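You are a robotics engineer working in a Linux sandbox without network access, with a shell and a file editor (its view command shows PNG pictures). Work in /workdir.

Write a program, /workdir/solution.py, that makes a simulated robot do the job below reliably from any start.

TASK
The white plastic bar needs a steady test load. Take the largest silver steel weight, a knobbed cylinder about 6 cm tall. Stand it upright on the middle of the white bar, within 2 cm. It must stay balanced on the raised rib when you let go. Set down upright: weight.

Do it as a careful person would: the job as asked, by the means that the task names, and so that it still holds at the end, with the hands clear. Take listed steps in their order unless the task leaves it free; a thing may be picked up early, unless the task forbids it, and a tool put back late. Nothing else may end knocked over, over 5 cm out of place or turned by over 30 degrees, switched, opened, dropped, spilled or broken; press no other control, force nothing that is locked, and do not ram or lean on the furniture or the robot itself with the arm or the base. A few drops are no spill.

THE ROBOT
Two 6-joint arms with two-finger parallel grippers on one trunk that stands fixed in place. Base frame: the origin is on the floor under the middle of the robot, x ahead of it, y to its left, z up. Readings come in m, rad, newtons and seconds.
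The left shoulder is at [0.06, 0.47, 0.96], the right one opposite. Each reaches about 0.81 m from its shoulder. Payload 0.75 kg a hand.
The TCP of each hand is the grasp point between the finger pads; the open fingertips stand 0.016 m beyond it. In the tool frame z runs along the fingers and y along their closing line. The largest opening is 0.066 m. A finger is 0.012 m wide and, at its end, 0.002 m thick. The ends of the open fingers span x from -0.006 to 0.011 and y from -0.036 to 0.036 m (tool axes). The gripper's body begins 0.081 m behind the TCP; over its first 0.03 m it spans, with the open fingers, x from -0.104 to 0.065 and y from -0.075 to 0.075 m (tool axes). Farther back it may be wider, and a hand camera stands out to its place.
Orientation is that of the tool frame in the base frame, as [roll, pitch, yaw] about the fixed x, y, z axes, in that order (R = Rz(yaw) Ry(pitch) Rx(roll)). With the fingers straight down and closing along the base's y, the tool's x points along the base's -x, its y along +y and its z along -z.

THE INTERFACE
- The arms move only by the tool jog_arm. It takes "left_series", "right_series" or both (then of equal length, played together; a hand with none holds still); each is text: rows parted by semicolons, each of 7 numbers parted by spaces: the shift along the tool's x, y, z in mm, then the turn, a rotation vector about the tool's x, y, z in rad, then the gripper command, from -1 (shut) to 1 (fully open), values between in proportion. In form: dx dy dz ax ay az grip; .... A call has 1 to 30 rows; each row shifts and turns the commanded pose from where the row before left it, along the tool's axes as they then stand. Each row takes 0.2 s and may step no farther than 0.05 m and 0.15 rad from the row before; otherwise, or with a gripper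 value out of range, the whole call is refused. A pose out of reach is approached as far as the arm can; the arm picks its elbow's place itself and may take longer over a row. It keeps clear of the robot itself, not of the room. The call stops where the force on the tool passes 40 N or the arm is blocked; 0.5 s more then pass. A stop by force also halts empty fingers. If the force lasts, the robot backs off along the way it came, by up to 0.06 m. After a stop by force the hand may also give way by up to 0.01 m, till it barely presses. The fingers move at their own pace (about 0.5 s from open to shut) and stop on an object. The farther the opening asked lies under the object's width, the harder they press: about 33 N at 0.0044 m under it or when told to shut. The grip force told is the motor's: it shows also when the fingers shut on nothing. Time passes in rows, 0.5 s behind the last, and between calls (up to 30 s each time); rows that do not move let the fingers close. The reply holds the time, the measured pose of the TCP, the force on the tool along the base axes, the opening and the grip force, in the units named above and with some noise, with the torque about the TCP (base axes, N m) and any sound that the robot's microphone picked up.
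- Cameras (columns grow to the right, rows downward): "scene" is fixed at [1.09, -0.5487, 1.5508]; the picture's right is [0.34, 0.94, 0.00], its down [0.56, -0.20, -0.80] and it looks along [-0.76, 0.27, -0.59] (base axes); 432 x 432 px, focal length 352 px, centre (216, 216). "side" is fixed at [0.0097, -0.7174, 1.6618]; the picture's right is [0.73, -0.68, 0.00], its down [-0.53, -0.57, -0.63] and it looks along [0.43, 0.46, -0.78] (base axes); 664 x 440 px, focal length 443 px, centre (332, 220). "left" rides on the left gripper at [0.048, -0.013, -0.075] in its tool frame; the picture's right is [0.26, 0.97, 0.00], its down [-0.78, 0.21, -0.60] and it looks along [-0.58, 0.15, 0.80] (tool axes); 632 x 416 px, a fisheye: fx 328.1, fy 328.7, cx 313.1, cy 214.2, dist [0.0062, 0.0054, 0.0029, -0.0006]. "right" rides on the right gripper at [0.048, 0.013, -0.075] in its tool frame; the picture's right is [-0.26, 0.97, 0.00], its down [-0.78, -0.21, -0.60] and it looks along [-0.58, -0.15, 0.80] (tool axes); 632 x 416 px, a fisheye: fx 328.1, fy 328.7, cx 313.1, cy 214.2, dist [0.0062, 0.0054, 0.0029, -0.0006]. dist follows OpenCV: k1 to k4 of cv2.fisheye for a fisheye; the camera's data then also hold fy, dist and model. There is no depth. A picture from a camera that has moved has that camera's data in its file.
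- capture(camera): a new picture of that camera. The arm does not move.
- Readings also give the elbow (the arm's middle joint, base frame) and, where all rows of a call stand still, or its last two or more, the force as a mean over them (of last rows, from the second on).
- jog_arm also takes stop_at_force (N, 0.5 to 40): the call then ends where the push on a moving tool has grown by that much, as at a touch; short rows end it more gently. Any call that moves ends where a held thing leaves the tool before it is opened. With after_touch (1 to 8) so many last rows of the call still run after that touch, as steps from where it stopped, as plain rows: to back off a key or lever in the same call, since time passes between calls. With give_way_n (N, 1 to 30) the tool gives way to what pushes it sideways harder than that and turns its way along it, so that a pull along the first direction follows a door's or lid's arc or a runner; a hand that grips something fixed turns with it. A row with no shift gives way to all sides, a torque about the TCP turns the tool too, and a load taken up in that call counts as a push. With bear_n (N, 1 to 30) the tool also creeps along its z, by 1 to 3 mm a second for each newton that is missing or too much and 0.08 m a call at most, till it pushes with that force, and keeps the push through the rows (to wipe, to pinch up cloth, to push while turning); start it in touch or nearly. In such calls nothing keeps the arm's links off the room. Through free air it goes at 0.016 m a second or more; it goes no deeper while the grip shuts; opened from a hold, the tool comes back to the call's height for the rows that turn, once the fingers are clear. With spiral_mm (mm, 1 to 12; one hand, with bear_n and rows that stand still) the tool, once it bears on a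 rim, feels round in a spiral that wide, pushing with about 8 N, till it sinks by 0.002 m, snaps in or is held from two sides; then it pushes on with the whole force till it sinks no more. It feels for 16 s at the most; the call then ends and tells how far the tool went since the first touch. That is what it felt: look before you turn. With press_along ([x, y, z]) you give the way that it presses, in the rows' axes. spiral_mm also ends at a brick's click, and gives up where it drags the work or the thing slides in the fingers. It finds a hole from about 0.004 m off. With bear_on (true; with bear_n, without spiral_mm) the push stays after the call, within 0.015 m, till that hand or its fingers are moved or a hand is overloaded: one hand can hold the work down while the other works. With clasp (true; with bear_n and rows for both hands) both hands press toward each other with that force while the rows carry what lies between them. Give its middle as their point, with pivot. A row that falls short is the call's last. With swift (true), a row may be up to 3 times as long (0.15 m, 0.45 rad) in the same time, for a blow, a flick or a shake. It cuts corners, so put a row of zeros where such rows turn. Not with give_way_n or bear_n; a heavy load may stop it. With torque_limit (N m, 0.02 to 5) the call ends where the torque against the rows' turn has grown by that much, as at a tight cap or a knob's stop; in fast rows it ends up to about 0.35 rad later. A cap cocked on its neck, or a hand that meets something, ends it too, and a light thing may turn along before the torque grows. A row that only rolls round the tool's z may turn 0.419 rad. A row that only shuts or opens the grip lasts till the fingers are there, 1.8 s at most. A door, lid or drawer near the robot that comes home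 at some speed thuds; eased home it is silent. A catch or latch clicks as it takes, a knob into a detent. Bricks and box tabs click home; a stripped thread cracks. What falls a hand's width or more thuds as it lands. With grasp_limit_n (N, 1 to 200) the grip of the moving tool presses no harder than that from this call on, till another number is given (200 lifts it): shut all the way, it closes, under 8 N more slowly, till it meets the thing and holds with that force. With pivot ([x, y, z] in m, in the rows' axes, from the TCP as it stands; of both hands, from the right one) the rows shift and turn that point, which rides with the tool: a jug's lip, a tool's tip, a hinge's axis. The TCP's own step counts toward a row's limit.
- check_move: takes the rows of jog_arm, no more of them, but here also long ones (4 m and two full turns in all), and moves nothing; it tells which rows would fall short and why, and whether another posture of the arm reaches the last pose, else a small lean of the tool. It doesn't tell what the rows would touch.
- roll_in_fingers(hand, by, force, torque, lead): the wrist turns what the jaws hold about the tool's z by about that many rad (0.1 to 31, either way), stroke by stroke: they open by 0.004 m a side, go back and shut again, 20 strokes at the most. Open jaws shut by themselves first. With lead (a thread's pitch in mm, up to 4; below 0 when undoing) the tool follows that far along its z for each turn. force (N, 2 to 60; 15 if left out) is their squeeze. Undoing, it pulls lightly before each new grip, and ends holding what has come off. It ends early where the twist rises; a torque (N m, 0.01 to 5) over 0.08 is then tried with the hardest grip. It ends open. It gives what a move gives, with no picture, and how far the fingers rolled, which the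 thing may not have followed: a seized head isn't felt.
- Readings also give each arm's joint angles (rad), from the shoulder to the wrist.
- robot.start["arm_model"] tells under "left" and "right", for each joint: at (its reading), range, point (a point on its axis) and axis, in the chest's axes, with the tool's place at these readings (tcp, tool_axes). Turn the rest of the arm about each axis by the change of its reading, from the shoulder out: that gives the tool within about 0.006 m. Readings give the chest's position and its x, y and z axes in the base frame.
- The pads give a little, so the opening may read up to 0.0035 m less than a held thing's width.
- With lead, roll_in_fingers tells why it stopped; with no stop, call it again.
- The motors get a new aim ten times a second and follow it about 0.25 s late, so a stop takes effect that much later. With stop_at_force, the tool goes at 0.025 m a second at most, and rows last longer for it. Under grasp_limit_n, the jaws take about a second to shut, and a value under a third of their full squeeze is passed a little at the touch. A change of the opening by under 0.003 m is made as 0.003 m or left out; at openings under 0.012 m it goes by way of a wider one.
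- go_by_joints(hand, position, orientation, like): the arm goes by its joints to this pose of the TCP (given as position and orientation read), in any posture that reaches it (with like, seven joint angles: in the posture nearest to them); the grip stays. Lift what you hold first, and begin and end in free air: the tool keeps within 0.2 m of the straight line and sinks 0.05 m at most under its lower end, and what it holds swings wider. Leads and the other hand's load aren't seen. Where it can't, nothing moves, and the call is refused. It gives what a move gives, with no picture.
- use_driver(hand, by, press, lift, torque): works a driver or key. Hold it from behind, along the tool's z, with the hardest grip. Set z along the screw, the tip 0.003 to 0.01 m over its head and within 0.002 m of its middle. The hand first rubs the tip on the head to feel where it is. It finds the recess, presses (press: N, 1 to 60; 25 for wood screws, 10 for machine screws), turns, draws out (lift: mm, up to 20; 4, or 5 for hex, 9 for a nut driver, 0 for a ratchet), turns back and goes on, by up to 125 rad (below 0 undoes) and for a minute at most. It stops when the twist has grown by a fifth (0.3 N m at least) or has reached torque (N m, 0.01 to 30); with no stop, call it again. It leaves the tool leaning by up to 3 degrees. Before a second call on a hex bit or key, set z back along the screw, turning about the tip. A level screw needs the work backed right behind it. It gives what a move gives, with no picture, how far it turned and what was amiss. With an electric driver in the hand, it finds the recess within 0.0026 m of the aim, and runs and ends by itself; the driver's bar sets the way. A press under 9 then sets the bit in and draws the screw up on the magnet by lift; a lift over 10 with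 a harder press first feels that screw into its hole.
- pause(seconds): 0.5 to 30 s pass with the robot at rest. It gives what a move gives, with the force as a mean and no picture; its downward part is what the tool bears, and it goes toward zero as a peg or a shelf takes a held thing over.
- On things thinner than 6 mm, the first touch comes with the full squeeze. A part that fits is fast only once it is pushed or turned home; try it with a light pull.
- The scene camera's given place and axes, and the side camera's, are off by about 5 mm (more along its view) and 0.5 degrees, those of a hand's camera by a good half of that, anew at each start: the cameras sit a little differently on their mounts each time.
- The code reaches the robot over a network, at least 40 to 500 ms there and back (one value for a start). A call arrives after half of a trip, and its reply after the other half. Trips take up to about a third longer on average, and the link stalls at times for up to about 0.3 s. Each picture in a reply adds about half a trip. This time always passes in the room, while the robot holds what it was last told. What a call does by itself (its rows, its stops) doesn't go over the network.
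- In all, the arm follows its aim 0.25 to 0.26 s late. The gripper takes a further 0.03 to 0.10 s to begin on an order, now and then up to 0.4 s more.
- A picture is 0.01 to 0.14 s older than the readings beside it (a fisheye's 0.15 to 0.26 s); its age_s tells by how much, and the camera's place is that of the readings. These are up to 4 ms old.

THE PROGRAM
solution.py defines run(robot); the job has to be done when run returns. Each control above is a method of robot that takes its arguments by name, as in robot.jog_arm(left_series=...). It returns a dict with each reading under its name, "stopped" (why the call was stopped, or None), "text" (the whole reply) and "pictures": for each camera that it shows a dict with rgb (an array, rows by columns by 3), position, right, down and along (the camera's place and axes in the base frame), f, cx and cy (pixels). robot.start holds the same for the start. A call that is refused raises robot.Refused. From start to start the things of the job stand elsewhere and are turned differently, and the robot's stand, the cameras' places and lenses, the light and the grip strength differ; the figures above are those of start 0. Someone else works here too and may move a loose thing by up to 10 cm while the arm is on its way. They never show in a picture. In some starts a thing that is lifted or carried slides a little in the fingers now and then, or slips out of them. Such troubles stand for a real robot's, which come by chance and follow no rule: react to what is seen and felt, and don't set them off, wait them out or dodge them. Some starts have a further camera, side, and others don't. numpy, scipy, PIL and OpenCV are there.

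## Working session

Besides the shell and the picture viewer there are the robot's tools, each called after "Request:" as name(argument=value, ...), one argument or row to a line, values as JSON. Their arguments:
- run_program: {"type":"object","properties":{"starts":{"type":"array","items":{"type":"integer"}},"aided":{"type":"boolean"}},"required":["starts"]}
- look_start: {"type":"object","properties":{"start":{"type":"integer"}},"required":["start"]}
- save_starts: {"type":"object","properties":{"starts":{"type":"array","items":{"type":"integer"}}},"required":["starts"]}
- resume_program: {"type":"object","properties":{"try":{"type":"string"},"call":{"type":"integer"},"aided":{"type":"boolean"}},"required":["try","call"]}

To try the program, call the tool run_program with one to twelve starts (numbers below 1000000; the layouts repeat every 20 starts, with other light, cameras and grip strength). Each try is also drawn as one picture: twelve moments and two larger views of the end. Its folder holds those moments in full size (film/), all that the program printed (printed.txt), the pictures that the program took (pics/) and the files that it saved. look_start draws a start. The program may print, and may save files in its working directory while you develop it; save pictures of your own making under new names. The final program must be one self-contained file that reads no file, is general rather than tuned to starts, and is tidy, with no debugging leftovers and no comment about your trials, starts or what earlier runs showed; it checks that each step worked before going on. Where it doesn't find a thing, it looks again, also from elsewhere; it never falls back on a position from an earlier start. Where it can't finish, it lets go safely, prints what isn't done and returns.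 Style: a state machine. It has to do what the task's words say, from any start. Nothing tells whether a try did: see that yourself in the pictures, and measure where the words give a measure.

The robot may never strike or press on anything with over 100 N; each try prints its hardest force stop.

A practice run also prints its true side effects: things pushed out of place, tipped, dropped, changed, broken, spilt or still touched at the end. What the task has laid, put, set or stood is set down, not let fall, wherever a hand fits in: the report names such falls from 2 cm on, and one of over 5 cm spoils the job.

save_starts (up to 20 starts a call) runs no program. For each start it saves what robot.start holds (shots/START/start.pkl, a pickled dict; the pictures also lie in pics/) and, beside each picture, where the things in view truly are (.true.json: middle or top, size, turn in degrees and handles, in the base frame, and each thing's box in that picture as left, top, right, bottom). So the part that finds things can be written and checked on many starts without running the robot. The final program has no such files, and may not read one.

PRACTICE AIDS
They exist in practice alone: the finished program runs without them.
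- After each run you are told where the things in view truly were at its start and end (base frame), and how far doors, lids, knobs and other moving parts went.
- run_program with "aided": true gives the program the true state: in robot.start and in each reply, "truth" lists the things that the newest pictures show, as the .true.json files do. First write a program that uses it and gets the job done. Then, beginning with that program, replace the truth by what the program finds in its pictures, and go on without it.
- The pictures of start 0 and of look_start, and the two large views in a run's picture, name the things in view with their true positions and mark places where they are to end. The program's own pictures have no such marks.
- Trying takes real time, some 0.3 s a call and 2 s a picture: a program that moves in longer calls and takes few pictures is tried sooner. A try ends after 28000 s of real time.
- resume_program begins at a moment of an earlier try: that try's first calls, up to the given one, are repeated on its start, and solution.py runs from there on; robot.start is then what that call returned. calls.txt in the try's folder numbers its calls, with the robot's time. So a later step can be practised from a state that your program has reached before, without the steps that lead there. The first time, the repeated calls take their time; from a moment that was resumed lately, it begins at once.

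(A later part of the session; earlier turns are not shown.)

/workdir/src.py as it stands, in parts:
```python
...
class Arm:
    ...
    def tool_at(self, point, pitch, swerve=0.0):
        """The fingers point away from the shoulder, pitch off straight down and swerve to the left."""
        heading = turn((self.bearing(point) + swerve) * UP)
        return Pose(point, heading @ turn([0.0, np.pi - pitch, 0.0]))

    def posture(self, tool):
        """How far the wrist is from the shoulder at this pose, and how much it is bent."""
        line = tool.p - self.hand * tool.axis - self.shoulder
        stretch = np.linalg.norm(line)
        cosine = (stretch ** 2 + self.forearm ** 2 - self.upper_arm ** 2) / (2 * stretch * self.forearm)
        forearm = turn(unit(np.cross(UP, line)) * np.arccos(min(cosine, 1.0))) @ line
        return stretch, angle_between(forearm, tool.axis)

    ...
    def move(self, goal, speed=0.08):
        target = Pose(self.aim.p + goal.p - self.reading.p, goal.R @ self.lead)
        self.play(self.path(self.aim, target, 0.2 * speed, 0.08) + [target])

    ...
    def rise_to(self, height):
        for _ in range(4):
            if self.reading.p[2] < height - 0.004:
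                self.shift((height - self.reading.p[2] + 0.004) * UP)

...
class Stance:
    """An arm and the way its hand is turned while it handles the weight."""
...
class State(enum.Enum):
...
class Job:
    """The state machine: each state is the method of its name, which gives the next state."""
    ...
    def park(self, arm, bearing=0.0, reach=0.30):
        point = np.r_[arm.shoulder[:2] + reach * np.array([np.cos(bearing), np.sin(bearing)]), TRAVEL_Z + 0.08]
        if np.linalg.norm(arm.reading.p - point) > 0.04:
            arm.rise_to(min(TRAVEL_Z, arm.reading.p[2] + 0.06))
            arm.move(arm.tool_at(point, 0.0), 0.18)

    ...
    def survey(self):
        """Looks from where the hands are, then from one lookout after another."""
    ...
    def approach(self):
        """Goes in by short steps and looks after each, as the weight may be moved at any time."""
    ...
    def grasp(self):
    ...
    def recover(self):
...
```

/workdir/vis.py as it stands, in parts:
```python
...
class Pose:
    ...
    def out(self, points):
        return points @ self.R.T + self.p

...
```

Request:
run_program(
  starts=[3,4,5,8,12,14],
  aided=true,
)

```text
start 3: the program ran to its end; ended at 81 s after 55 calls; force stops 0; side effects: none; picture: runs/007_start3/film.png
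truly, at the start (base frame, m): 500 g test weight middle [0.43, -0.12, 0.831], turned -90.0 degrees; white bar middle [0.45, 0.08, 0.818], turned -90.0 degrees; meter switch middle [0.563, -0.267, 0.857], turned to 60.0 degrees (shut 0.0, open 60.0); log button middle [0.537, -0.335, 0.852], slid to -0.0 (shut 0.0, open 0.004); tare button middle [0.575, -0.313, 0.852], slid to -0.0 (shut 0.0, open 0.004); clear button middle [0.575, -0.357, 0.852], slid to -0.0 (shut 0.0, open 0.004); unit dial middle [0.563, -0.403, 0.857], turned to -40.0 degrees (shut -40.0, open 40.0); rubber tip middle [0.695, -0.175, 0.937], turned -90.0 degrees; touch probe middle [0.695, -0.175, 0.872], turned -90.0 degrees; probe stand middle [0.695, -0.175, 0.827], turned -90.0 degrees; turntable middle [0.704, 0.0, 0.909], turned to 90.0 degrees (shut 0.0, open 90.0); plus jog button middle [0.542, 0.273, 0.856], slid to -0.0 (shut 0.0, open 0.004); force plate middle [0.722, 0.0, 0.937], slid to -0.0 (shut 0.0, open 0.0); 20 g test weight middle [0.54, -0.513, 0.819], turned -90.0 degrees; stop knob middle [0.593, 0.249, 0.879], slid to 0.0 (shut 0.0, open 0.008); minus jog button middle [0.542, 0.313, 0.856], slid to -0.0 (shut 0.0, open 0.004)
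truly, at the end (base frame, m): 500 g test weight middle [0.449, 0.081, 0.868], turned -81.0 degrees; white bar middle [0.45, 0.08, 0.818], turned -90.0 degrees; unit dial middle [0.563, -0.403, 0.857], turned to -40.0 degrees (shut -40.0, open 40.0); minus jog button middle [0.542, 0.313, 0.856], slid to -0.0 (shut 0.0, open 0.004); speed dial middle [0.589, 0.373, 0.861], turned to 40.0 degrees (shut -40.0, open 40.0); log button middle [0.537, -0.335, 0.852], slid to -0.0 (shut 0.0, open 0.004); 20 g test weight middle [0.54, -0.513, 0.819], turned -90.0 degrees; 50 g test weight middle [0.54, -0.541, 0.822], turned -90.0 degrees; 100 g test weight middle [0.54, -0.575, 0.826], turned -90.0 degrees; thin bar middle [0.55, 0.585, 0.818], turned -87.0 degrees; plus jog button middle [0.542, 0.273, 0.856], slid to -0.0 (shut 0.0, open 0.004); clear button middle [0.575, -0.357, 0.852], slid to -0.0 (shut 0.0, open 0.004); 200 g test weight middle [0.54, -0.615, 0.831], turned -90.0 degrees; weight block middle [0.54, -0.569, 0.808], turned -90.0 degrees; tare button middle [0.575, -0.313, 0.852], slid to -0.0 (shut 0.0, open 0.004); stop knob middle [0.593, 0.249, 0.879], slid to 0.0 (shut 0.0, open 0.008)
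truly, parts that move: meter switch turns from 0 (shut) to 60 (open) degrees: 60 at the start, 60 to 60 on the way, 60 at the end; log button slides from 0 (shut) to 4 (open) mm: -0 at the start, -0 to -0 on the way, -0 at the end; tare button slides from 0 (shut) to 4 (open) mm: -0 at the start, -0 to -0 on the way, -0 at the end; clear button slides from 0 (shut) to 4 (open) mm: -0 at the start, -0 to -0 on the way, -0 at the end; unit dial turns from -40 (shut) to 40 (open) degrees: -40 at the start, -40 to -40 on the way, -40 at the end; turntable turns from 0 (shut) to 90 (open) degrees: 90 at the start, 90 to 90 on the way, 90 at the end; plus jog button slides from 0 (shut) to 4 (open) mm: -0 at the start, -0 to -0 on the way, -0 at the end; force plate slides from 0 (shut) to 0 (open) mm: -0 at the start, -0 to -0 on the way, -0 at the end
The weight stands on the middle of the rib.
survey plan(r50/-12) approach grasp carry align lower release check

start 4: the program ran to its end; ended at 133 s after 61 calls; force stops 0; side effects: none; picture: runs/007_start4/film.png
truly, at the start (base frame, m): 500 g test weight middle [0.43, -0.12, 0.831], turned -90.0 degrees; white bar middle [0.45, 0.08, 0.818], turned -90.0 degrees; meter switch middle [0.563, -0.267, 0.857], turned to 60.0 degrees (shut 0.0, open 60.0); log button middle [0.537, -0.335, 0.852], slid to -0.0 (shut 0.0, open 0.004); tare button middle [0.575, -0.313, 0.852], slid to -0.0 (shut 0.0, open 0.004); plus jog button middle [0.542, 0.273, 0.856], slid to -0.0 (shut 0.0, open 0.004); clear button middle [0.575, -0.357, 0.852], slid to -0.0 (shut 0.0, open 0.004); stop knob middle [0.593, 0.249, 0.879], slid to 0.0 (shut 0.0, open 0.008); minus jog button middle [0.542, 0.313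, 0.856], slid to -0.0 (shut 0.0, open 0.004); rubber tip middle [0.695, -0.175, 0.937], turned -90.0 degrees; sweep button middle [0.542, 0.357, 0.856], slid to -0.0 (shut 0.0, open 0.004); touch probe middle [0.695, -0.175, 0.872], turned -90.0 degrees; home button middle [0.542, 0.397, 0.856], slid to -0.0 (shut 0.0, open 0.004); angle dial middle [0.631, 0.307, 0.861], turned to 120.0 degrees (shut -120.0, open 120.0); probe stand middle [0.695, -0.175, 0.827], turned -90.0 degrees; speed dial middle [0.589, 0.373, 0.861], turned to 40.0 degrees (shut -40.0, open 40.0)
truly, at the end (base frame, m): 500 g test weight middle [0.45, 0.079, 0.868], turned -64.0 degrees; white bar middle [0.45, 0.08, 0.818], turned -90.0 degrees; go button middle [0.542, 0.437, 0.856], slid to -0.0 (shut 0.0, open 0.004); home button middle [0.542, 0.397, 0.856], slid to -0.0 (shut 0.0, open 0.004); sweep button middle [0.542, 0.357, 0.856], slid to -0.0 (shut 0.0, open 0.004); drive switch middle [0.589, 0.433, 0.861], turned to 60.0 degrees (shut 0.0, open 60.0); unit dial middle [0.563, -0.403, 0.857], turned to -40.0 degrees (shut -40.0, open 40.0); minus jog button middle [0.542, 0.313, 0.856], slid to -0.0 (shut 0.0, open 0.004); speed dial middle [0.589, 0.373, 0.861], turned to 40.0 degrees (shut -40.0, open 40.0); log button middle [0.537, -0.335, 0.852], slid to -0.0 (shut 0.0, open 0.004); 20 g test weight middle [0.54, -0.513, 0.819], turned -90.0 degrees; 50 g test weight middle [0.54, -0.541, 0.822], turned -90.0 degrees; 100 g test weight middle [0.54, -0.575, 0.826], turned -90.0 degrees; clear button middle [0.575, -0.357, 0.852], slid to -0.0 (shut 0.0, open 0.004); thin bar middle [0.55, 0.585, 0.818], turned -87.0 degrees; plus jog button middle [0.542, 0.273, 0.856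], slid to -0.0 (shut 0.0, open 0.004)
truly, parts that move: meter switch turns from 0 (shut) to 60 (open) degrees: 60 at the start, 60 to 60 on the way, 60 at the end; log button slides from 0 (shut) to 4 (open) mm: -0 at the start, -0 to -0 on the way, -0 at the end; tare button slides from 0 (shut) to 4 (open) mm: -0 at the start, -0 to -0 on the way, -0 at the end; plus jog button slides from 0 (shut) to 4 (open) mm: -0 at the start, -0 to -0 on the way, -0 at the end; clear button slides from 0 (shut) to 4 (open) mm: -0 at the start, -0 to -0 on the way, -0 at the end; stop knob slides from 0 (shut) to 8 (open) mm: 0 at the start, 0 to 0 on the way, 0 at the end; minus jog button slides from 0 (shut) to 4 (open) mm: -0 at the start, -0 to -0 on the way, -0 at the end; sweep button slides from 0 (shut) to 4 (open) mm: -0 at the start, -0 to -0 on the way, -0 at the end
The weight stands on the middle of the rib.
survey plan(r50/-12) approach recover survey plan(r50/-12) approach grasp carry align lower release check

start 5: the program ran to its end; ended at 88 s after 56 calls; force stops 0; side effects: none; picture: runs/007_start5/film.png
truly, at the start (base frame, m): 500 g test weight middle [0.43, -0.17, 0.831], turned -90.0 degrees; white bar middle [0.45, 0.03, 0.818], turned -90.0 degrees; meter switch middle [0.563, -0.317, 0.857], turned to 60.0 degrees (shut 0.0, open 60.0); log button middle [0.537, -0.385, 0.852], slid to -0.0 (shut 0.0, open 0.004); tare button middle [0.575, -0.363, 0.852], slid to -0.0 (shut 0.0, open 0.004); clear button middle [0.575, -0.407, 0.852], slid to -0.0 (shut 0.0, open 0.004); unit dial middle [0.563, -0.453, 0.857], turned to -40.0 degrees (shut -40.0, open 40.0); rubber tip middle [0.695, -0.225, 0.937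], turned -90.0 degrees; plus jog button middle [0.542, 0.223, 0.856], slid to -0.0 (shut 0.0, open 0.004); minus jog button middle [0.542, 0.263, 0.856], slid to -0.0 (shut 0.0, open 0.004); stop knob middle [0.593, 0.199, 0.879], slid to 0.0 (shut 0.0, open 0.008); touch probe middle [0.695, -0.225, 0.872], turned -90.0 degrees; sweep button middle [0.542, 0.307, 0.856], slid to -0.0 (shut 0.0, open 0.004); home button middle [0.542, 0.347, 0.856], slid to -0.0 (shut 0.0, open 0.004); probe stand middle [0.695, -0.225, 0.827], turned -90.0 degrees; 20 g test weight middle [0.54, -0.563, 0.819], turned -90.0 degrees
truly, at the end (base frame, m): 500 g test weight middle [0.45, 0.03, 0.868], turned -77.0 degrees; white bar middle [0.45, 0.03, 0.818], turned -90.0 degrees; log button middle [0.537, -0.385, 0.852], slid to -0.0 (shut 0.0, open 0.004); unit dial middle [0.563, -0.453, 0.857], turned to -40.0 degrees (shut -40.0, open 40.0); clear button middle [0.575, -0.407, 0.852], slid to -0.0 (shut 0.0, open 0.004); tare button middle [0.575, -0.363, 0.852], slid to -0.0 (shut 0.0, open 0.004); 20 g test weight middle [0.54, -0.563, 0.819], turned -90.0 degrees; meter switch middle [0.563, -0.317, 0.857], turned to 60.0 degrees (shut 0.0, open 60.0); speed dial middle [0.589, 0.323, 0.861], turned to 40.0 degrees (shut -40.0, open 40.0); 50 g test weight middle [0.54, -0.591, 0.822], turned -90.0 degrees; minus jog button middle [0.542, 0.263, 0.856], slid to -0.0 (shut 0.0, open 0.004); 100 g test weight middle [0.54, -0.625, 0.826], turned -90.0 degrees; weight block middle [0.54, -0.619, 0.808], turned -90.0 degrees; 200 g test weight middle [0.54, -0.665, 0.831], turned -90.0 degrees; plus jog button middle [0.542, 0.223, 0.856], slid to -0.0 (shut 0.0, open 0.004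); broad block middle [0.655, 0.54, 0.818], turned -94.0 degrees
truly, parts that move: meter switch turns from 0 (shut) to 60 (open) degrees: 60 at the start, 60 to 60 on the way, 60 at the end; log button slides from 0 (shut) to 4 (open) mm: -0 at the start, -0 to -0 on the way, -0 at the end; tare button slides from 0 (shut) to 4 (open) mm: -0 at the start, -0 to -0 on the way, -0 at the end; clear button slides from 0 (shut) to 4 (open) mm: -0 at the start, -0 to -0 on the way, -0 at the end; unit dial turns from -40 (shut) to 40 (open) degrees: -40 at the start, -40 to -40 on the way, -40 at the end; plus jog button slides from 0 (shut) to 4 (open) mm: -0 at the start, -0 to -0 on the way, -0 at the end; minus jog button slides from 0 (shut) to 4 (open) mm: -0 at the start, -0 to -0 on the way, -0 at the end; stop knob slides from 0 (shut) to 8 (open) mm: 0 at the start, 0 to 0 on the way, 0 at the end
The weight stands on the middle of the rib.
survey plan(r50/-12) approach grasp carry align lower release check

start 8: the program ran to its end; ended at 157 s after 119 calls; force stops 7, the hardest at 40 N; side effects: none; picture: runs/007_start8/film.png
truly, at the start (base frame, m): 500 g test weight middle [0.48, -0.07, 0.831], turned -90.0 degrees; white bar middle [0.5, 0.13, 0.818], turned -90.0 degrees; plus jog button middle [0.592, 0.323, 0.856], slid to -0.0 (shut 0.0, open 0.004); minus jog button middle [0.592, 0.363, 0.856], slid to -0.0 (shut 0.0, open 0.004); stop knob middle [0.643, 0.299, 0.879], slid to 0.0 (shut 0.0, open 0.008); meter switch middle [0.613, -0.217, 0.857], turned to 60.0 degrees (shut 0.0, open 60.0); log button middle [0.587, -0.285, 0.852], slid to -0.0 (shut 0.0, open 0.004); sweep button middle [0.592, 0.407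, 0.856], slid to -0.0 (shut 0.0, open 0.004); tare button middle [0.625, -0.263, 0.852], slid to -0.0 (shut 0.0, open 0.004)
truly, at the end (base frame, m): 500 g test weight middle [0.501, 0.129, 0.868], turned -68.0 degrees; white bar middle [0.5, 0.13, 0.818], turned -90.0 degrees; sweep button middle [0.592, 0.407, 0.856], slid to -0.0 (shut 0.0, open 0.004); minus jog button middle [0.592, 0.363, 0.856], slid to -0.0 (shut 0.0, open 0.004); 50 g test weight middle [0.59, -0.491, 0.822], turned -90.0 degrees; 100 g test weight middle [0.59, -0.525, 0.826], turned -90.0 degrees; 20 g test weight middle [0.59, -0.463, 0.819], turned -90.0 degrees; 200 g test weight middle [0.59, -0.565, 0.831], turned -90.0 degrees; unit dial middle [0.613, -0.353, 0.857], turned to -40.0 degrees (shut -40.0, open 40.0); weight block middle [0.59, -0.519, 0.808], turned -90.0 degrees; plus jog button middle [0.592, 0.323, 0.856], slid to -0.0 (shut 0.0, open 0.004); speed dial middle [0.639, 0.423, 0.861], turned to 40.0 degrees (shut -40.0, open 40.0); log button middle [0.587, -0.285, 0.852], slid to -0.0 (shut 0.0, open 0.004); clear button middle [0.625, -0.307, 0.852], slid to -0.0 (shut 0.0, open 0.004); stop knob middle [0.643, 0.299, 0.879], slid to 0.0 (shut 0.0, open 0.008); tare button middle [0.625, -0.263, 0.852], slid to -0.0 (shut 0.0, open 0.004)
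truly, parts that move: plus jog button slides from 0 (shut) to 4 (open) mm: -0 at the start, -0 to -0 on the way, -0 at the end; minus jog button slides from 0 (shut) to 4 (open) mm: -0 at the start, -0 to -0 on the way, -0 at the end; stop knob slides from 0 (shut) to 8 (open) mm: 0 at the start, 0 to 0 on the way, 0 at the end; meter switch turns from 0 (shut) to 60 (open) degrees: 60 at the start, 60 to 60 on the way, 60 at the end; log button slides from 0 (shut) to 4 (open) mm: -0 at the start, -0 to -0 on the way, -0 at the end; sweep button slides from 0 (shut) to 4 (open) mm: -0 at the start, -0 to -0 on the way, -0 at the end; tare button slides from 0 (shut) to 4 (open) mm: -0 at the start, -0 to -0 on the way, -0 at the end; unit dial turns from -40 (shut) to 40 (open) degrees: -40 at the start, -40 to -40 on the way, -40 at the end
Hindered while trying to carry the weight: stopped in row 4 (left hand): the force on the tool passed its limit at 40 N (the readings are from after the stop); the commanded pose is now the measured one
Hindered while trying to carry the weight: stopped in row 4 (left hand): the force on the tool passed its limit at 40 N (the readings are from after the stop); the commanded pose is now the measured one
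Hindered while trying to carry the weight: stopped in row 3 (left hand): the force on the tool passed its limit at 40 N (the readings are from after the stop); the commanded pose is now the measured one
Hindered while trying to carry the weight: stopped in row 2 (left hand): the force on the tool passed its limit at 40 N (the readings are from after the stop); the commanded pose is now the measured one
Hindered while trying to carry the weight: stopped in row 3 (left hand): the force on the tool passed its limit at 40 N (the readings are from after the stop); the commanded pose is now the measured one
Hindered while trying to carry the weight: stopped in row 3 (left hand): the force on the tool passed its limit at 40 N (the readings are from after the stop); the commanded pose is now the measured one
Hindered while trying to carry the weight: stopped in row 4 (left hand): the force on the tool passed its limit at 40 N (the readings are from after the stop); the commanded pose is now the measured one
The weight stands on the middle of the rib.
survey plan(l50/-12) approach grasp carry recover carry recover carry recover carry recover carry recover carry recover carry recover carry align lower release check

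start 12: the program ran to its end; ended at 170 s after 101 calls; force stops 0; side effects: none; picture: runs/007_start12/film.png
truly, at the start (base frame, m): 500 g test weight middle [0.48, -0.12, 0.831], turned -90.0 degrees; white bar middle [0.5, 0.08, 0.818], turned -90.0 degrees; plus jog button middle [0.592, 0.273, 0.856], slid to -0.0 (shut 0.0, open 0.004); minus jog button middle [0.592, 0.313, 0.856], slid to -0.0 (shut 0.0, open 0.004); stop knob middle [0.643, 0.249, 0.879], slid to 0.0 (shut 0.0, open 0.008); meter switch middle [0.613, -0.267, 0.857], turned to 60.0 degrees (shut 0.0, open 60.0); log button middle [0.587, -0.335, 0.852], slid to -0.0 (shut 0.0, open 0.004); tare button middle [0.625, -0.313, 0.852], slid to -0.0 (shut 0.0, open 0.004); home button middle [0.592, 0.397, 0.856], slid to -0.0 (shut 0.0, open 0.004); clear button middle [0.625, -0.357, 0.852], slid to -0.0 (shut 0.0, open 0.004); angle dial middle [0.681, 0.307, 0.861], turned to 120.0 degrees (shut -120.0, open 120.0); unit dial middle [0.613, -0.403, 0.857], turned to -40.0 degrees (shut -40.0, open 40.0); go button middle [0.592, 0.437, 0.856], slid to -0.0 (shut 0.0, open 0.004); rubber tip middle [0.745, -0.175, 0.937], turned -90.0 degrees; turntable middle [0.754, 0.0, 0.909], turned to 90.0 degrees (shut 0.0, open 90.0)
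truly, at the end (base frame, m): 500 g test weight middle [0.501, 0.079, 0.868], turned -73.0 degrees; white bar middle [0.5, 0.08, 0.818], turned -90.0 degrees; sweep button middle [0.592, 0.357, 0.856], slid to -0.0 (shut 0.0, open 0.004); unit dial middle [0.613, -0.403, 0.857], turned to -40.0 degrees (shut -40.0, open 40.0); log button middle [0.587, -0.335, 0.852], slid to -0.0 (shut 0.0, open 0.004); minus jog button middle [0.592, 0.313, 0.856], slid to -0.0 (shut 0.0, open 0.004); 20 g test weight middle [0.59, -0.513, 0.819], turned -90.0 degrees; 50 g test weight middle [0.59, -0.541, 0.822], turned -90.0 degrees; speed dial middle [0.639, 0.373, 0.861], turned to 40.0 degrees (shut -40.0, open 40.0); 100 g test weight middle [0.59, -0.575, 0.826], turned -90.0 degrees; clear button middle [0.625, -0.357, 0.852], slid to -0.0 (shut 0.0, open 0.004); plus jog button middle [0.592, 0.273, 0.856], slid to -0.0 (shut 0.0, open 0.004); 200 g test weight middle [0.59, -0.615, 0.831], turned -90.0 degrees; weight block middle [0.59, -0.569, 0.808], turned -90.0 degrees; tare button middle [0.625, -0.313, 0.852], slid to -0.0 (shut 0.0, open 0.004); meter switch middle [0.613, -0.267, 0.857], turned to 60.0 degrees (shut 0.0, open 60.0)
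truly, parts that move: plus jog button slides from 0 (shut) to 4 (open) mm: -0 at the start, -0 to -0 on the way, -0 at the end; minus jog button slides from 0 (shut) to 4 (open) mm: -0 at the start, -0 to -0 on the way, -0 at the end; stop knob slides from 0 (shut) to 8 (open) mm: 0 at the start, 0 to 0 on the way, 0 at the end; meter switch turns from 0 (shut) to 60 (open) degrees: 60 at the start, 60 to 60 on the way, 60 at the end; log button slides from 0 (shut) to 4 (open) mm: -0 at the start, -0 to -0 on the way, -0 at the end; tare button slides from 0 (shut) to 4 (open) mm: -0 at the start, -0 to -0 on the way, -0 at the end; home button slides from 0 (shut) to 4 (open) mm: -0 at the start, -0 to -0 on the way, -0 at the end; clear button slides from 0 (shut) to 4 (open) mm: -0 at the start, -0 to -0 on the way, -0 at the end
The weight stands on the middle of the rib.
survey plan(r35/0 relay) approach grasp carry set_aside plan(l50/12) approach grasp carry align lower release check

start 14: the program ran to its end; ended at 86 s after 63 calls; force stops 0; side effects: none; picture: runs/007_start14/film.png
truly, at the start (base frame, m): 500 g test weight middle [0.53, -0.22, 0.831], turned -90.0 degrees; white bar middle [0.55, -0.02, 0.818], turned -90.0 degrees; plus jog button middle [0.642, 0.173, 0.856], slid to -0.0 (shut 0.0, open 0.004)
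truly, at the end (base frame, m): 500 g test weight middle [0.549, -0.02, 0.868], turned -77.0 degrees; white bar middle [0.55, -0.02, 0.818], turned -90.0 degrees; log button middle [0.637, -0.435, 0.852], slid to -0.0 (shut 0.0, open 0.004); go button middle [0.642, 0.337, 0.856], slid to -0.0 (shut 0.0, open 0.004); unit dial middle [0.663, -0.503, 0.857], turned to -40.0 degrees (shut -40.0, open 40.0); thin bar middle [0.65, 0.485, 0.818], turned -87.0 degrees; meter switch middle [0.663, -0.367, 0.857], turned to 60.0 degrees (shut 0.0, open 60.0); home button middle [0.642, 0.297, 0.856], slid to -0.0 (shut 0.0, open 0.004); clear button middle [0.675, -0.457, 0.852], slid to -0.0 (shut 0.0, open 0.004); tare button middle [0.675, -0.413, 0.852], slid to -0.0 (shut 0.0, open 0.004); sweep button middle [0.642, 0.257, 0.856], slid to -0.0 (shut 0.0, open 0.004); drive switch middle [0.689, 0.333, 0.861], turned to 60.0 degrees (shut 0.0, open 60.0); 20 g test weight middle [0.64, -0.613, 0.819], turned -90.0 degrees; 50 g test weight middle [0.64, -0.641, 0.822], turned -90.0 degrees; round bar middle [0.655, 0.645, 0.818], turned -96.0 degrees; speed dial middle [0.689, 0.273, 0.861], turned to 40.0 degrees (shut -40.0, open 40.0)
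truly, parts that move: plus jog button slides from 0 (shut) to 4 (open) mm: -0 at the start, -0 to -0 on the way, -0 at the end; go button slides from 0 (shut) to 4 (open) mm: -0 at the start, -0 to -0 on the way, -0 at the end; home button slides from 0 (shut) to 4 (open) mm: -0 at the start, -0 to -0 on the way, -0 at the end; sweep button slides from 0 (shut) to 4 (open) mm: -0 at the start, -0 to -0 on the way, -0 at the end; drive switch turns from 0 (shut) to 60 (open) degrees: 60 at the start, 60 to 60 on the way, 60 at the end; speed dial turns from -40 (shut) to 40 (open) degrees: 40 at the start, 40 to 40 on the way, 40 at the end; minus jog button slides from 0 (shut) to 4 (open) mm: -0 at the start, -0 to -0 on the way, -0 at the end; meter switch turns from 0 (shut) to 60 (open) degrees: 60 at the start, 60 to 60 on the way, 60 at the end
The weight stands on the middle of the rib.
survey plan(r50/-12) approach grasp carry align lower release check
```

```bash
cd /workdir && grep -n -A14 'STATE grasp' runs/007_start8/out.txt | grep -v track | cut -c1-215 | head -14; python3 lg.py 007_start8 26 62 | grep -v '!!' | cut -c1-150; for s in 3 4 5 12 14; do python3 - <<E
import re,numpy as np
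L=open('runs/007_start$s/out.txt').read()
F=[(round(np.linalg.norm(eval(m[2]))),m[1]) for m in re.finditer(r'st (\S+) bend \S+ F (\[.*?\])',L)]
print($s,sorted(F)[-4:], 'held',[m for m in re.findall(r'held (\[.*?\])',L)][::6])
E
done
```

```text
41:STATE grasp -> State.CARRY 
42-  move l t 41.4 at [0.473, -0.073, 0.834] miss [-7.1, 7.1, -56.8] lead [6.9, -7.5, 54.8] rot [3.8, 3.1, -0.6] st 0.544 bend 23 F [6.0, -7.0, -20.0] w 0.0347 j [0.5, 0.41, -0.66]
43-  !! stopped in row 4 (left hand): the force on the tool passed its limit at 40 N (the readings are from after the stop); the commanded pose is now the measured one
44-  move l t 42.8 at [0.47, -0.071, 0.835] miss [-2.6, 2.4, -55.6] lead [0.0, 0.0, 0.0] rot [5.7, 4.7, -0.9] st 0.547 bend 27 F [4.0, -4.0, -0.0] w 0.0347 j [0.44, 0.47, -0.6]
45-STATE carry -> None 
46-STATE recover -> State.CARRY 
47-  move l t 44.5 at [0.463, -0.062, 0.834] miss [-7.3, 8.9, -56.5] lead [7.3, -8.9, 56.5] rot [3.2, 3.2, -0.5] st 0.549 bend 32 F [14.0, -15.0, -21.0] w 0.0347 j [0.37, 0.57, -0.52]
48-  !! stopped in row 4 (left hand): the force on the tool passed its limit at 40 N (the readings are from after the stop); the commanded pose is now the measured one
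49-  move l t 45.9 at [0.462, -0.06, 0.842] miss [-0.7, 2.0, -48.4] lead [0.0, 0.0, 0.0] rot [5.0, 4.6, -0.5] st 0.554 bend 37 F [6.0, -5.0, -0.0] w 0.0347 j [0.33, 0.65, -0.46]
50-STATE carry -> None 
51-STATE recover -> State.CARRY 
52-  move l t 47.5 at [0.457, -0.054, 0.845] miss [-5.3, 5.3, -44.6] lead [5.3, -5.3, 44.6] rot [2.3, 2.5, -0.5] st 0.558 bend 42 F [6.0, -7.0, -16.0] w 0.0347 j [0.29, 0.74, -0.42]
53-  move l t 49.1 at [0.456, -0.054, 0.862] miss [-0.9, 0.9, -27.0] lead [6.2, -6.2, 71.5] rot [4.2, 4.2, -0.6] st 0.566 bend 49 F [20.0, -24.0, -23.0] w 0.0347 j [0.26, 0.85, -0.37]
54-  move l t 50.9 at [0.455, -0.052, 0.875] miss [-0.9, 1.2, -14.5] lead [7.1, -7.4, 86.0] rot [5.4, 5.1, -0.9] st 0.572 bend 53 F [-13.0, 16.0, -9.0] w 0.0347 j [0.24, 0.93, -0.35]
26 l [0.473,-0.073,0.834] miss[-7,7,-57] lead[7,-8,55] rot[4,3,-1] F[6,-7,-20]
28 l [0.47,-0.071,0.835] miss[-3,2,-56] lead[0,0,0] rot[6,5,-1] F[4,-4,-0]
29 STATE carry -> None
30 STATE recover -> State.CARRY
31 l [0.463,-0.062,0.834] miss[-7,9,-56] lead[7,-9,56] rot[3,3,-0] F[14,-15,-21]
33 l [0.462,-0.06,0.842] miss[-1,2,-48] lead[0,0,0] rot[5,5,-0] F[6,-5,-0]
34 STATE carry -> None
35 STATE recover -> State.CARRY
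36 l [0.457,-0.054,0.845] miss[-5,5,-45] lead[5,-5,45] rot[2,2,-0] F[6,-7,-16]
37 l [0.456,-0.054,0.862] miss[-1,1,-27] lead[6,-6,72] rot[4,4,-1] F[20,-24,-23]
38 l [0.455,-0.052,0.875] miss[-1,1,-14] lead[7,-7,86] rot[5,5,-1] F[-13,16,-9]
39 l [0.456,-0.053,0.887] miss[1,-1,-2] lead[6,-6,88] rot[6,5,-1] F[-12,15,-9] | p11c30 T[-46,-172,21]12° W.59~4 h[1,1,-3]
41 l [0.454,-0.041,0.853] miss[-9,-61,-32] lead[0,0,0] rot[18,16,-5] F[-14,17,-4]
42 STATE carry -> None
43 STATE recover -> State.CARRY
44 l [0.452,-0.041,0.868] miss[-2,0,-20] lead[2,-0,20] rot[1,1,-1] F[-7,8,-12]
45 l [0.452,-0.04,0.878] miss[-0,0,-9] lead[3,-1,29] rot[2,2,-1] F[-1,2,-13]
46 l [0.451,-0.04,0.884] miss[-0,0,-4] lead[3,-1,33] rot[2,2,-1] F[2,-1,-15] | p12c35 T[-53,-156,18]8° W.62~2 h[5,1,-4]
48 l [0.451,-0.035,0.867] miss[-10,-64,-17] lead[0,0,0] rot[20,18,-6] F[-12,14,-6]
49 STATE carry -> None
50 STATE recover -> State.CARRY
51 l [0.448,-0.034,0.879] miss[-2,1,-10] lead[2,-1,10] rot[1,1,-1] F[-10,12,-11]
52 l [0.448,-0.034,0.883] miss[-1,0,-6] lead[3,-1,17] rot[1,1,-1] F[-6,8,-11] | p13c39 T[-56,-151,18]10° W.60~1 h[4,1,-4]
54 l [0.446,-0.023,0.855] miss[-18,-89,-29] lead[0,0,0] rot[21,20,-8] F[-12,13,-5]
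55 STATE carry -> None
56 STATE recover -> State.CARRY
57 l [0.444,-0.023,0.874] miss[-2,0,-15] lead[2,0,15] rot[1,1,-1] F[-7,7,-11]
58 l [0.444,-0.024,0.886] miss[0,-1,-2] lead[1,1,17] rot[1,1,-1] F[-5,5,-11] | p14c43 T[-61,-138,21]7° W.30~1 W.41~2 W.32~7 h[8,1,-4]
60 l [0.444,-0.013,0.859] miss[-19,-85,-26] lead[0,0,0] rot[22,21,-8] F[-12,14,-6]
61 STATE carry -> None
3 [(20, '0.489'), (21, '0.528'), (23, '0.527'), (24, '0.531')] held ['[0.9, 0.8, -1.0]', '[1.1, 0.5, -0.6]', '[0.9, 1.0, -0.8]']
4 [(16, '0.440'), (17, '0.480'), (18, '0.483'), (24, '0.533')] held ['[1.8, 1.6, -0.7]', '[4.5, 1.8, 0.5]']
5 [(17, '0.452'), (18, '0.451'), (20, '0.499'), (22, '0.497')] held ['[1.1, 0.8, -1.9]', '[1.1, 1.1, -1.7]', '[1.3, 1.1, -1.6]']
12 [(17, '0.433'), (20, '0.495'), (23, '0.399'), (24, '0.450')] held ['[0.7, -2.8, -0.3]', '[1.6, 0.8, -0.2]', '[1.7, 0.8, -0.8]', '[1.4, 0.8, -0.3]']
14 [(18, '0.428'), (20, '0.475'), (21, '0.469'), (29, '0.539')] held ['[0.4, -0.9, 0.4]', '[0.3, -1.3, 0.4]', '[0.4, -0.9, 0.3]']
```

```bash
cd /workdir && cat src.py > solution.py && cat >> solution.py <<'E'

def run(robot):
    j=Job(robot); j.survey(); j.stance=Stance(j.arms[1],np.radians(50),np.radians(-12)); j.park(j.arms[0],0.5)
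    while j.approach()!=State.GRASP: j.recover(); j.survey()
    j.grasp(); a=j.arm; a.rise_to(.93); T=[]
    u=np.array([np.cos(1.15),np.sin(1.15),0])
    def P(r,z): return a.tool_at(np.r_[(a.shoulder+r*u)[:2],z],np.radians(50),np.radians(-12))
    a.move(P(.6,.93))
    def go(r,z,v):
        try:
            a.move(P(r,z),v); return '.'
        except Hindered as e:
            try: a.rise_to(.91)
            except Hindered: pass
            return 'X' if 'force' in str(e) else 'r'
    for r in(.675,.69,.705,.72):
        for v in(.03,.08,.16):
            go(r-.05,.91,.03); s=go(r,.91,v); st=a.posture(a.reading)[0]; s+=go(r,.89,v)+go(r,.89,v)+go(r,.94,v)+go(r,.94,v)+go(r-.05,.91,v)
            T.append('%.3f/%.2f:%s'%(st,v,s))
    print(' '.join(T))
E
```

```text
(no output)
```

Request:
run_program(
  starts=[8,14,3],
  aided=true,
)

```text
start 8: the program ran to its end; ended at 216 s after 125 calls; force stops 6, the hardest at 40 N; side effects: none; picture: runs/008_start8/film.png
truly, at the start (base frame, m): 500 g test weight middle [0.48, -0.07, 0.831], turned -90.0 degrees; white bar middle [0.5, 0.13, 0.818], turned -90.0 degrees; plus jog button middle [0.592, 0.323, 0.856], slid to -0.0 (shut 0.0, open 0.004); minus jog button middle [0.592, 0.363, 0.856], slid to -0.0 (shut 0.0, open 0.004); stop knob middle [0.643, 0.299, 0.879], slid to 0.0 (shut 0.0, open 0.008); meter switch middle [0.613, -0.217, 0.857], turned to 60.0 degrees (shut 0.0, open 60.0); log button middle [0.587, -0.285, 0.852], slid to -0.0 (shut 0.0, open 0.004); sweep button middle [0.592, 0.407, 0.856], slid to -0.0 (shut 0.0, open 0.004); tare button middle [0.625, -0.263, 0.852], slid to -0.0 (shut 0.0, open 0.004)
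truly, at the end (base frame, m): 500 g test weight middle [0.34, 0.145, 0.831], turned -69.0 degrees; white bar middle [0.5, 0.13, 0.818], turned -90.0 degrees; plus jog button middle [0.592, 0.323, 0.856], slid to -0.0 (shut 0.0, open 0.004); minus jog button middle [0.592, 0.363, 0.856], slid to -0.0 (shut 0.0, open 0.004); stop knob middle [0.643, 0.299, 0.879], slid to 0.0 (shut 0.0, open 0.008); sweep button middle [0.592, 0.407, 0.856], slid to -0.0 (shut 0.0, open 0.004); thin bar middle [0.6, 0.635, 0.818], turned -87.0 degrees; home button middle [0.592, 0.447, 0.856], slid to -0.0 (shut 0.0, open 0.004); angle dial middle [0.681, 0.357, 0.861], turned to 120.0 degrees (shut -120.0, open 120.0); speed dial middle [0.639, 0.423, 0.861], turned to 40.0 degrees (shut -40.0, open 40.0); round bar middle [0.605, 0.795, 0.818], turned -96.0 degrees; turntable middle [0.754, 0.05, 0.909], turned to 90.0 degrees (shut 0.0, open 90.0); force plate middle [0.772, 0.05, 0.937], slid to -0.0 (shut 0.0, open 0.0)
truly, parts that move: plus jog button slides from 0 (shut) to 4 (open) mm: -0 at the start, -0 to -0 on the way, -0 at the end; minus jog button slides from 0 (shut) to 4 (open) mm: -0 at the start, -0 to -0 on the way, -0 at the end; stop knob slides from 0 (shut) to 8 (open) mm: 0 at the start, 0 to 0 on the way, 0 at the end; meter switch turns from 0 (shut) to 60 (open) degrees: 60 at the start, 60 to 60 on the way, 60 at the end; log button slides from 0 (shut) to 4 (open) mm: -0 at the start, -0 to -0 on the way, -0 at the end; sweep button slides from 0 (shut) to 4 (open) mm: -0 at the start, -0 to -0 on the way, -0 at the end; tare button slides from 0 (shut) to 4 (open) mm: -0 at the start, -0 to -0 on the way, -0 at the end; speed dial turns from -40 (shut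) to 40 (open) degrees: 40 at the start, 40 to 40 on the way, 40 at the end
0.532/0.03:.....X 0.529/0.08:.....X 0.530/0.16:...r.. 0.543/0.03:...... 0.542/0.08:...... 0.543/0.16:...... 0.559/0.03:...... 0.558/0.08:...... 0.559/0.16:...... 0.572/0.03:...... 0.576/0.08:...... 0.574/0.16:......

start 14: the program ran to its end; ended at 212 s after 148 calls; force stops 30, the hardest at 40 N; side effects: weight is still touched; picture: runs/008_start14/film.png
truly, at the start (base frame, m): 500 g test weight middle [0.53, -0.22, 0.831], turned -90.0 degrees; white bar middle [0.55, -0.02, 0.818], turned -90.0 degrees; plus jog button middle [0.642, 0.173, 0.856], slid to -0.0 (shut 0.0, open 0.004)
truly, at the end (base frame, m): 500 g test weight middle [0.358, 0.167, 0.903], turned -53.0 degrees; white bar middle [0.55, -0.02, 0.818], turned -90.0 degrees; plus jog button middle [0.642, 0.173, 0.856], slid to -0.0 (shut 0.0, open 0.004); minus jog button middle [0.642, 0.213, 0.856], slid to -0.0 (shut 0.0, open 0.004); sweep button middle [0.642, 0.257, 0.856], slid to -0.0 (shut 0.0, open 0.004); home button middle [0.642, 0.297, 0.856], slid to -0.0 (shut 0.0, open 0.004); go button middle [0.642, 0.337, 0.856], slid to -0.0 (shut 0.0, open 0.004); stop knob middle [0.693, 0.149, 0.879], slid to 0.0 (shut 0.0, open 0.008); speed dial middle [0.689, 0.273, 0.861], turned to 40.0 degrees (shut -40.0, open 40.0); drive switch middle [0.689, 0.333, 0.861], turned to 60.0 degrees (shut 0.0, open 60.0); angle dial middle [0.731, 0.207, 0.861], turned to 120.0 degrees (shut -120.0, open 120.0); round bar middle [0.655, 0.645, 0.818], turned -96.0 degrees; thin bar middle [0.65, 0.485, 0.818], turned -87.0 degrees
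truly, parts that move: plus jog button slides from 0 (shut) to 4 (open) mm: -0 at the start, -0 to -0 on the way, -0 at the end; go button slides from 0 (shut) to 4 (open) mm: -0 at the start, -0 to -0 on the way, -0 at the end; home button slides from 0 (shut) to 4 (open) mm: -0 at the start, -0 to -0 on the way, -0 at the end; drive switch turns from 0 (shut) to 60 (open) degrees: 60 at the start, 60 to 60 on the way, 60 at the end; meter switch turns from 0 (shut) to 60 (open) degrees: 60 at the start, 60 to 60 on the way, 60 at the end; log button slides from 0 (shut) to 4 (open) mm: -0 at the start, -0 to -0 on the way, -0 at the end; tare button slides from 0 (shut) to 4 (open) mm: -0 at the start, -0 to -0 on the way, -0 at the end; clear button slides from 0 (shut) to 4 (open) mm: -0 at the start, -0 to -0 on the way, -0 at the end
0.543/0.03:.....X 0.554/0.08:X....X 0.554/0.16:X....X 0.549/0.03:.....X 0.567/0.08:X....X 0.565/0.16:X....X 0.582/0.03:.....X 0.569/0.08:.X...X 0.579/0.16:X....X 0.590/0.03:.....X 0.582/0.08:.....X 0.584/0.16:.....X

start 3: the program ran to its end; ended at 230 s after 155 calls; force stops 30, the hardest at 40 N; side effects: weight is still touched; picture: runs/008_start3/film.png
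truly, at the start (base frame, m): 500 g test weight middle [0.43, -0.12, 0.831], turned -90.0 degrees; white bar middle [0.45, 0.08, 0.818], turned -90.0 degrees; meter switch middle [0.563, -0.267, 0.857], turned to 60.0 degrees (shut 0.0, open 60.0); log button middle [0.537, -0.335, 0.852], slid to -0.0 (shut 0.0, open 0.004); tare button middle [0.575, -0.313, 0.852], slid to -0.0 (shut 0.0, open 0.004); clear button middle [0.575, -0.357, 0.852], slid to -0.0 (shut 0.0, open 0.004); unit dial middle [0.563, -0.403, 0.857], turned to -40.0 degrees (shut -40.0, open 40.0); rubber tip middle [0.695, -0.175, 0.937], turned -90.0 degrees; touch probe middle [0.695, -0.175, 0.872], turned -90.0 degrees; probe stand middle [0.695, -0.175, 0.827], turned -90.0 degrees; turntable middle [0.704, 0.0, 0.909], turned to 90.0 degrees (shut 0.0, open 90.0); plus jog button middle [0.542, 0.273, 0.856], slid to -0.0 (shut 0.0, open 0.004); force plate middle [0.722, 0.0, 0.937], slid to -0.0 (shut 0.0, open 0.0); 20 g test weight middle [0.54, -0.513, 0.819], turned -90.0 degrees; stop knob middle [0.593, 0.249, 0.879], slid to 0.0 (shut 0.0, open 0.008); minus jog button middle [0.542, 0.313, 0.856], slid to -0.0 (shut 0.0, open 0.004)
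truly, at the end (base frame, m): 500 g test weight middle [0.339, 0.19, 0.92], turned -62.0 degrees; white bar middle [0.45, 0.08, 0.818], turned -90.0 degrees; plus jog button middle [0.542, 0.273, 0.856], slid to -0.0 (shut 0.0, open 0.004); minus jog button middle [0.542, 0.313, 0.856], slid to -0.0 (shut 0.0, open 0.004); stop knob middle [0.593, 0.249, 0.879], slid to 0.0 (shut 0.0, open 0.008); sweep button middle [0.542, 0.357, 0.856], slid to -0.0 (shut 0.0, open 0.004); home button middle [0.542, 0.397, 0.856], slid to -0.0 (shut 0.0, open 0.004); speed dial middle [0.589, 0.373, 0.861], turned to 40.0 degrees (shut -40.0, open 40.0); angle dial middle [0.631, 0.307, 0.861], turned to 120.0 degrees (shut -120.0, open 120.0); go button middle [0.542, 0.437, 0.856], slid to -0.0 (shut 0.0, open 0.004); thin bar middle [0.55, 0.585, 0.818], turned -87.0 degrees; drive switch middle [0.589, 0.433, 0.861], turned to 60.0 degrees (shut 0.0, open 60.0); round bar middle [0.555, 0.745, 0.818], turned -96.0 degrees; turntable middle [0.704, 0.0, 0.909], turned to 90.0 degrees (shut 0.0, open 90.0); broad block middle [0.655, 0.59, 0.818], turned -94.0 degrees; force plate middle [0.722, 0.0, 0.937], slid to -0.0 (shut 0.0, open 0.0)
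truly, parts that move: meter switch turns from 0 (shut) to 60 (open) degrees: 60 at the start, 60 to 60 on the way, 60 at the end; log button slides from 0 (shut) to 4 (open) mm: -0 at the start, -0 to -0 on the way, -0 at the end; tare button slides from 0 (shut) to 4 (open) mm: -0 at the start, -0 to -0 on the way, -0 at the end; clear button slides from 0 (shut) to 4 (open) mm: -0 at the start, -0 to -0 on the way, -0 at the end; unit dial turns from -40 (shut) to 40 (open) degrees: -40 at the start, -40 to -40 on the way, -40 at the end; turntable turns from 0 (shut) to 90 (open) degrees: 90 at the start, 90 to 90 on the way, 90 at the end; plus jog button slides from 0 (shut) to 4 (open) mm: -0 at the start, -0 to -0 on the way, -0 at the end; force plate slides from 0 (shut) to 0 (open) mm: -0 at the start, -0 to -0 on the way, -0 at the end
0.536/0.03:.....X 0.553/0.08:X....X 0.531/0.16:.....X 0.544/0.03:.....X 0.566/0.08:X....X 0.562/0.16:X....X 0.561/0.03:.....X 0.573/0.08:.....X 0.576/0.16:X....X 0.587/0.03:.....X 0.582/0.08:.....X 0.582/0.16:.....X
```

```bash
cd /workdir && grep -n -i 'left the\|thud\|slip\|leaves' runs/008_start8/calls.txt runs/008_start8/printed.txt | head -3; cat src.py > solution.py && cat >> solution.py <<'E'

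def run(robot):
    j=Job(robot); j.survey(); j.stance=Stance(j.arms[1],np.radians(50),np.radians(-12)); j.park(j.arms[0],0.5)
    while j.approach()!=State.GRASP: j.recover(); j.survey()
    j.grasp(); a=j.arm; a.rise_to(.92); T=[]
    u=np.array([np.cos(1.1),np.sin(1.1),0])
    def P(r,z): return a.tool_at(np.r_[(a.shoulder+r*u)[:2],z],np.radians(50),np.radians(-12))
    def go(r,z,v):
        try:
            a.move(P(r,z),v); return '%.0f'%np.linalg.norm(robot.pause(seconds=.5)['right_contact_force'])
        except Hindered as e:
            if 'force' not in str(e): print(e)
            try: a.rise_to(.90)
            except Hindered: pass
            return 'X'
    go(.58,.92,.05)
    for r in(.60,.62,.635,.65,.665):
        for v in(.03,.08):
            if not a.holds: break
            go(r,.91,.03); go(r,.91,.03); st=a.posture(a.reading)[0]; s=go(r-.04,.91,v)
            T.append('%.3f/%.2f:%s'%(st,v,s))
    print(' '.join(T))
E
```

```text
(no output)
```

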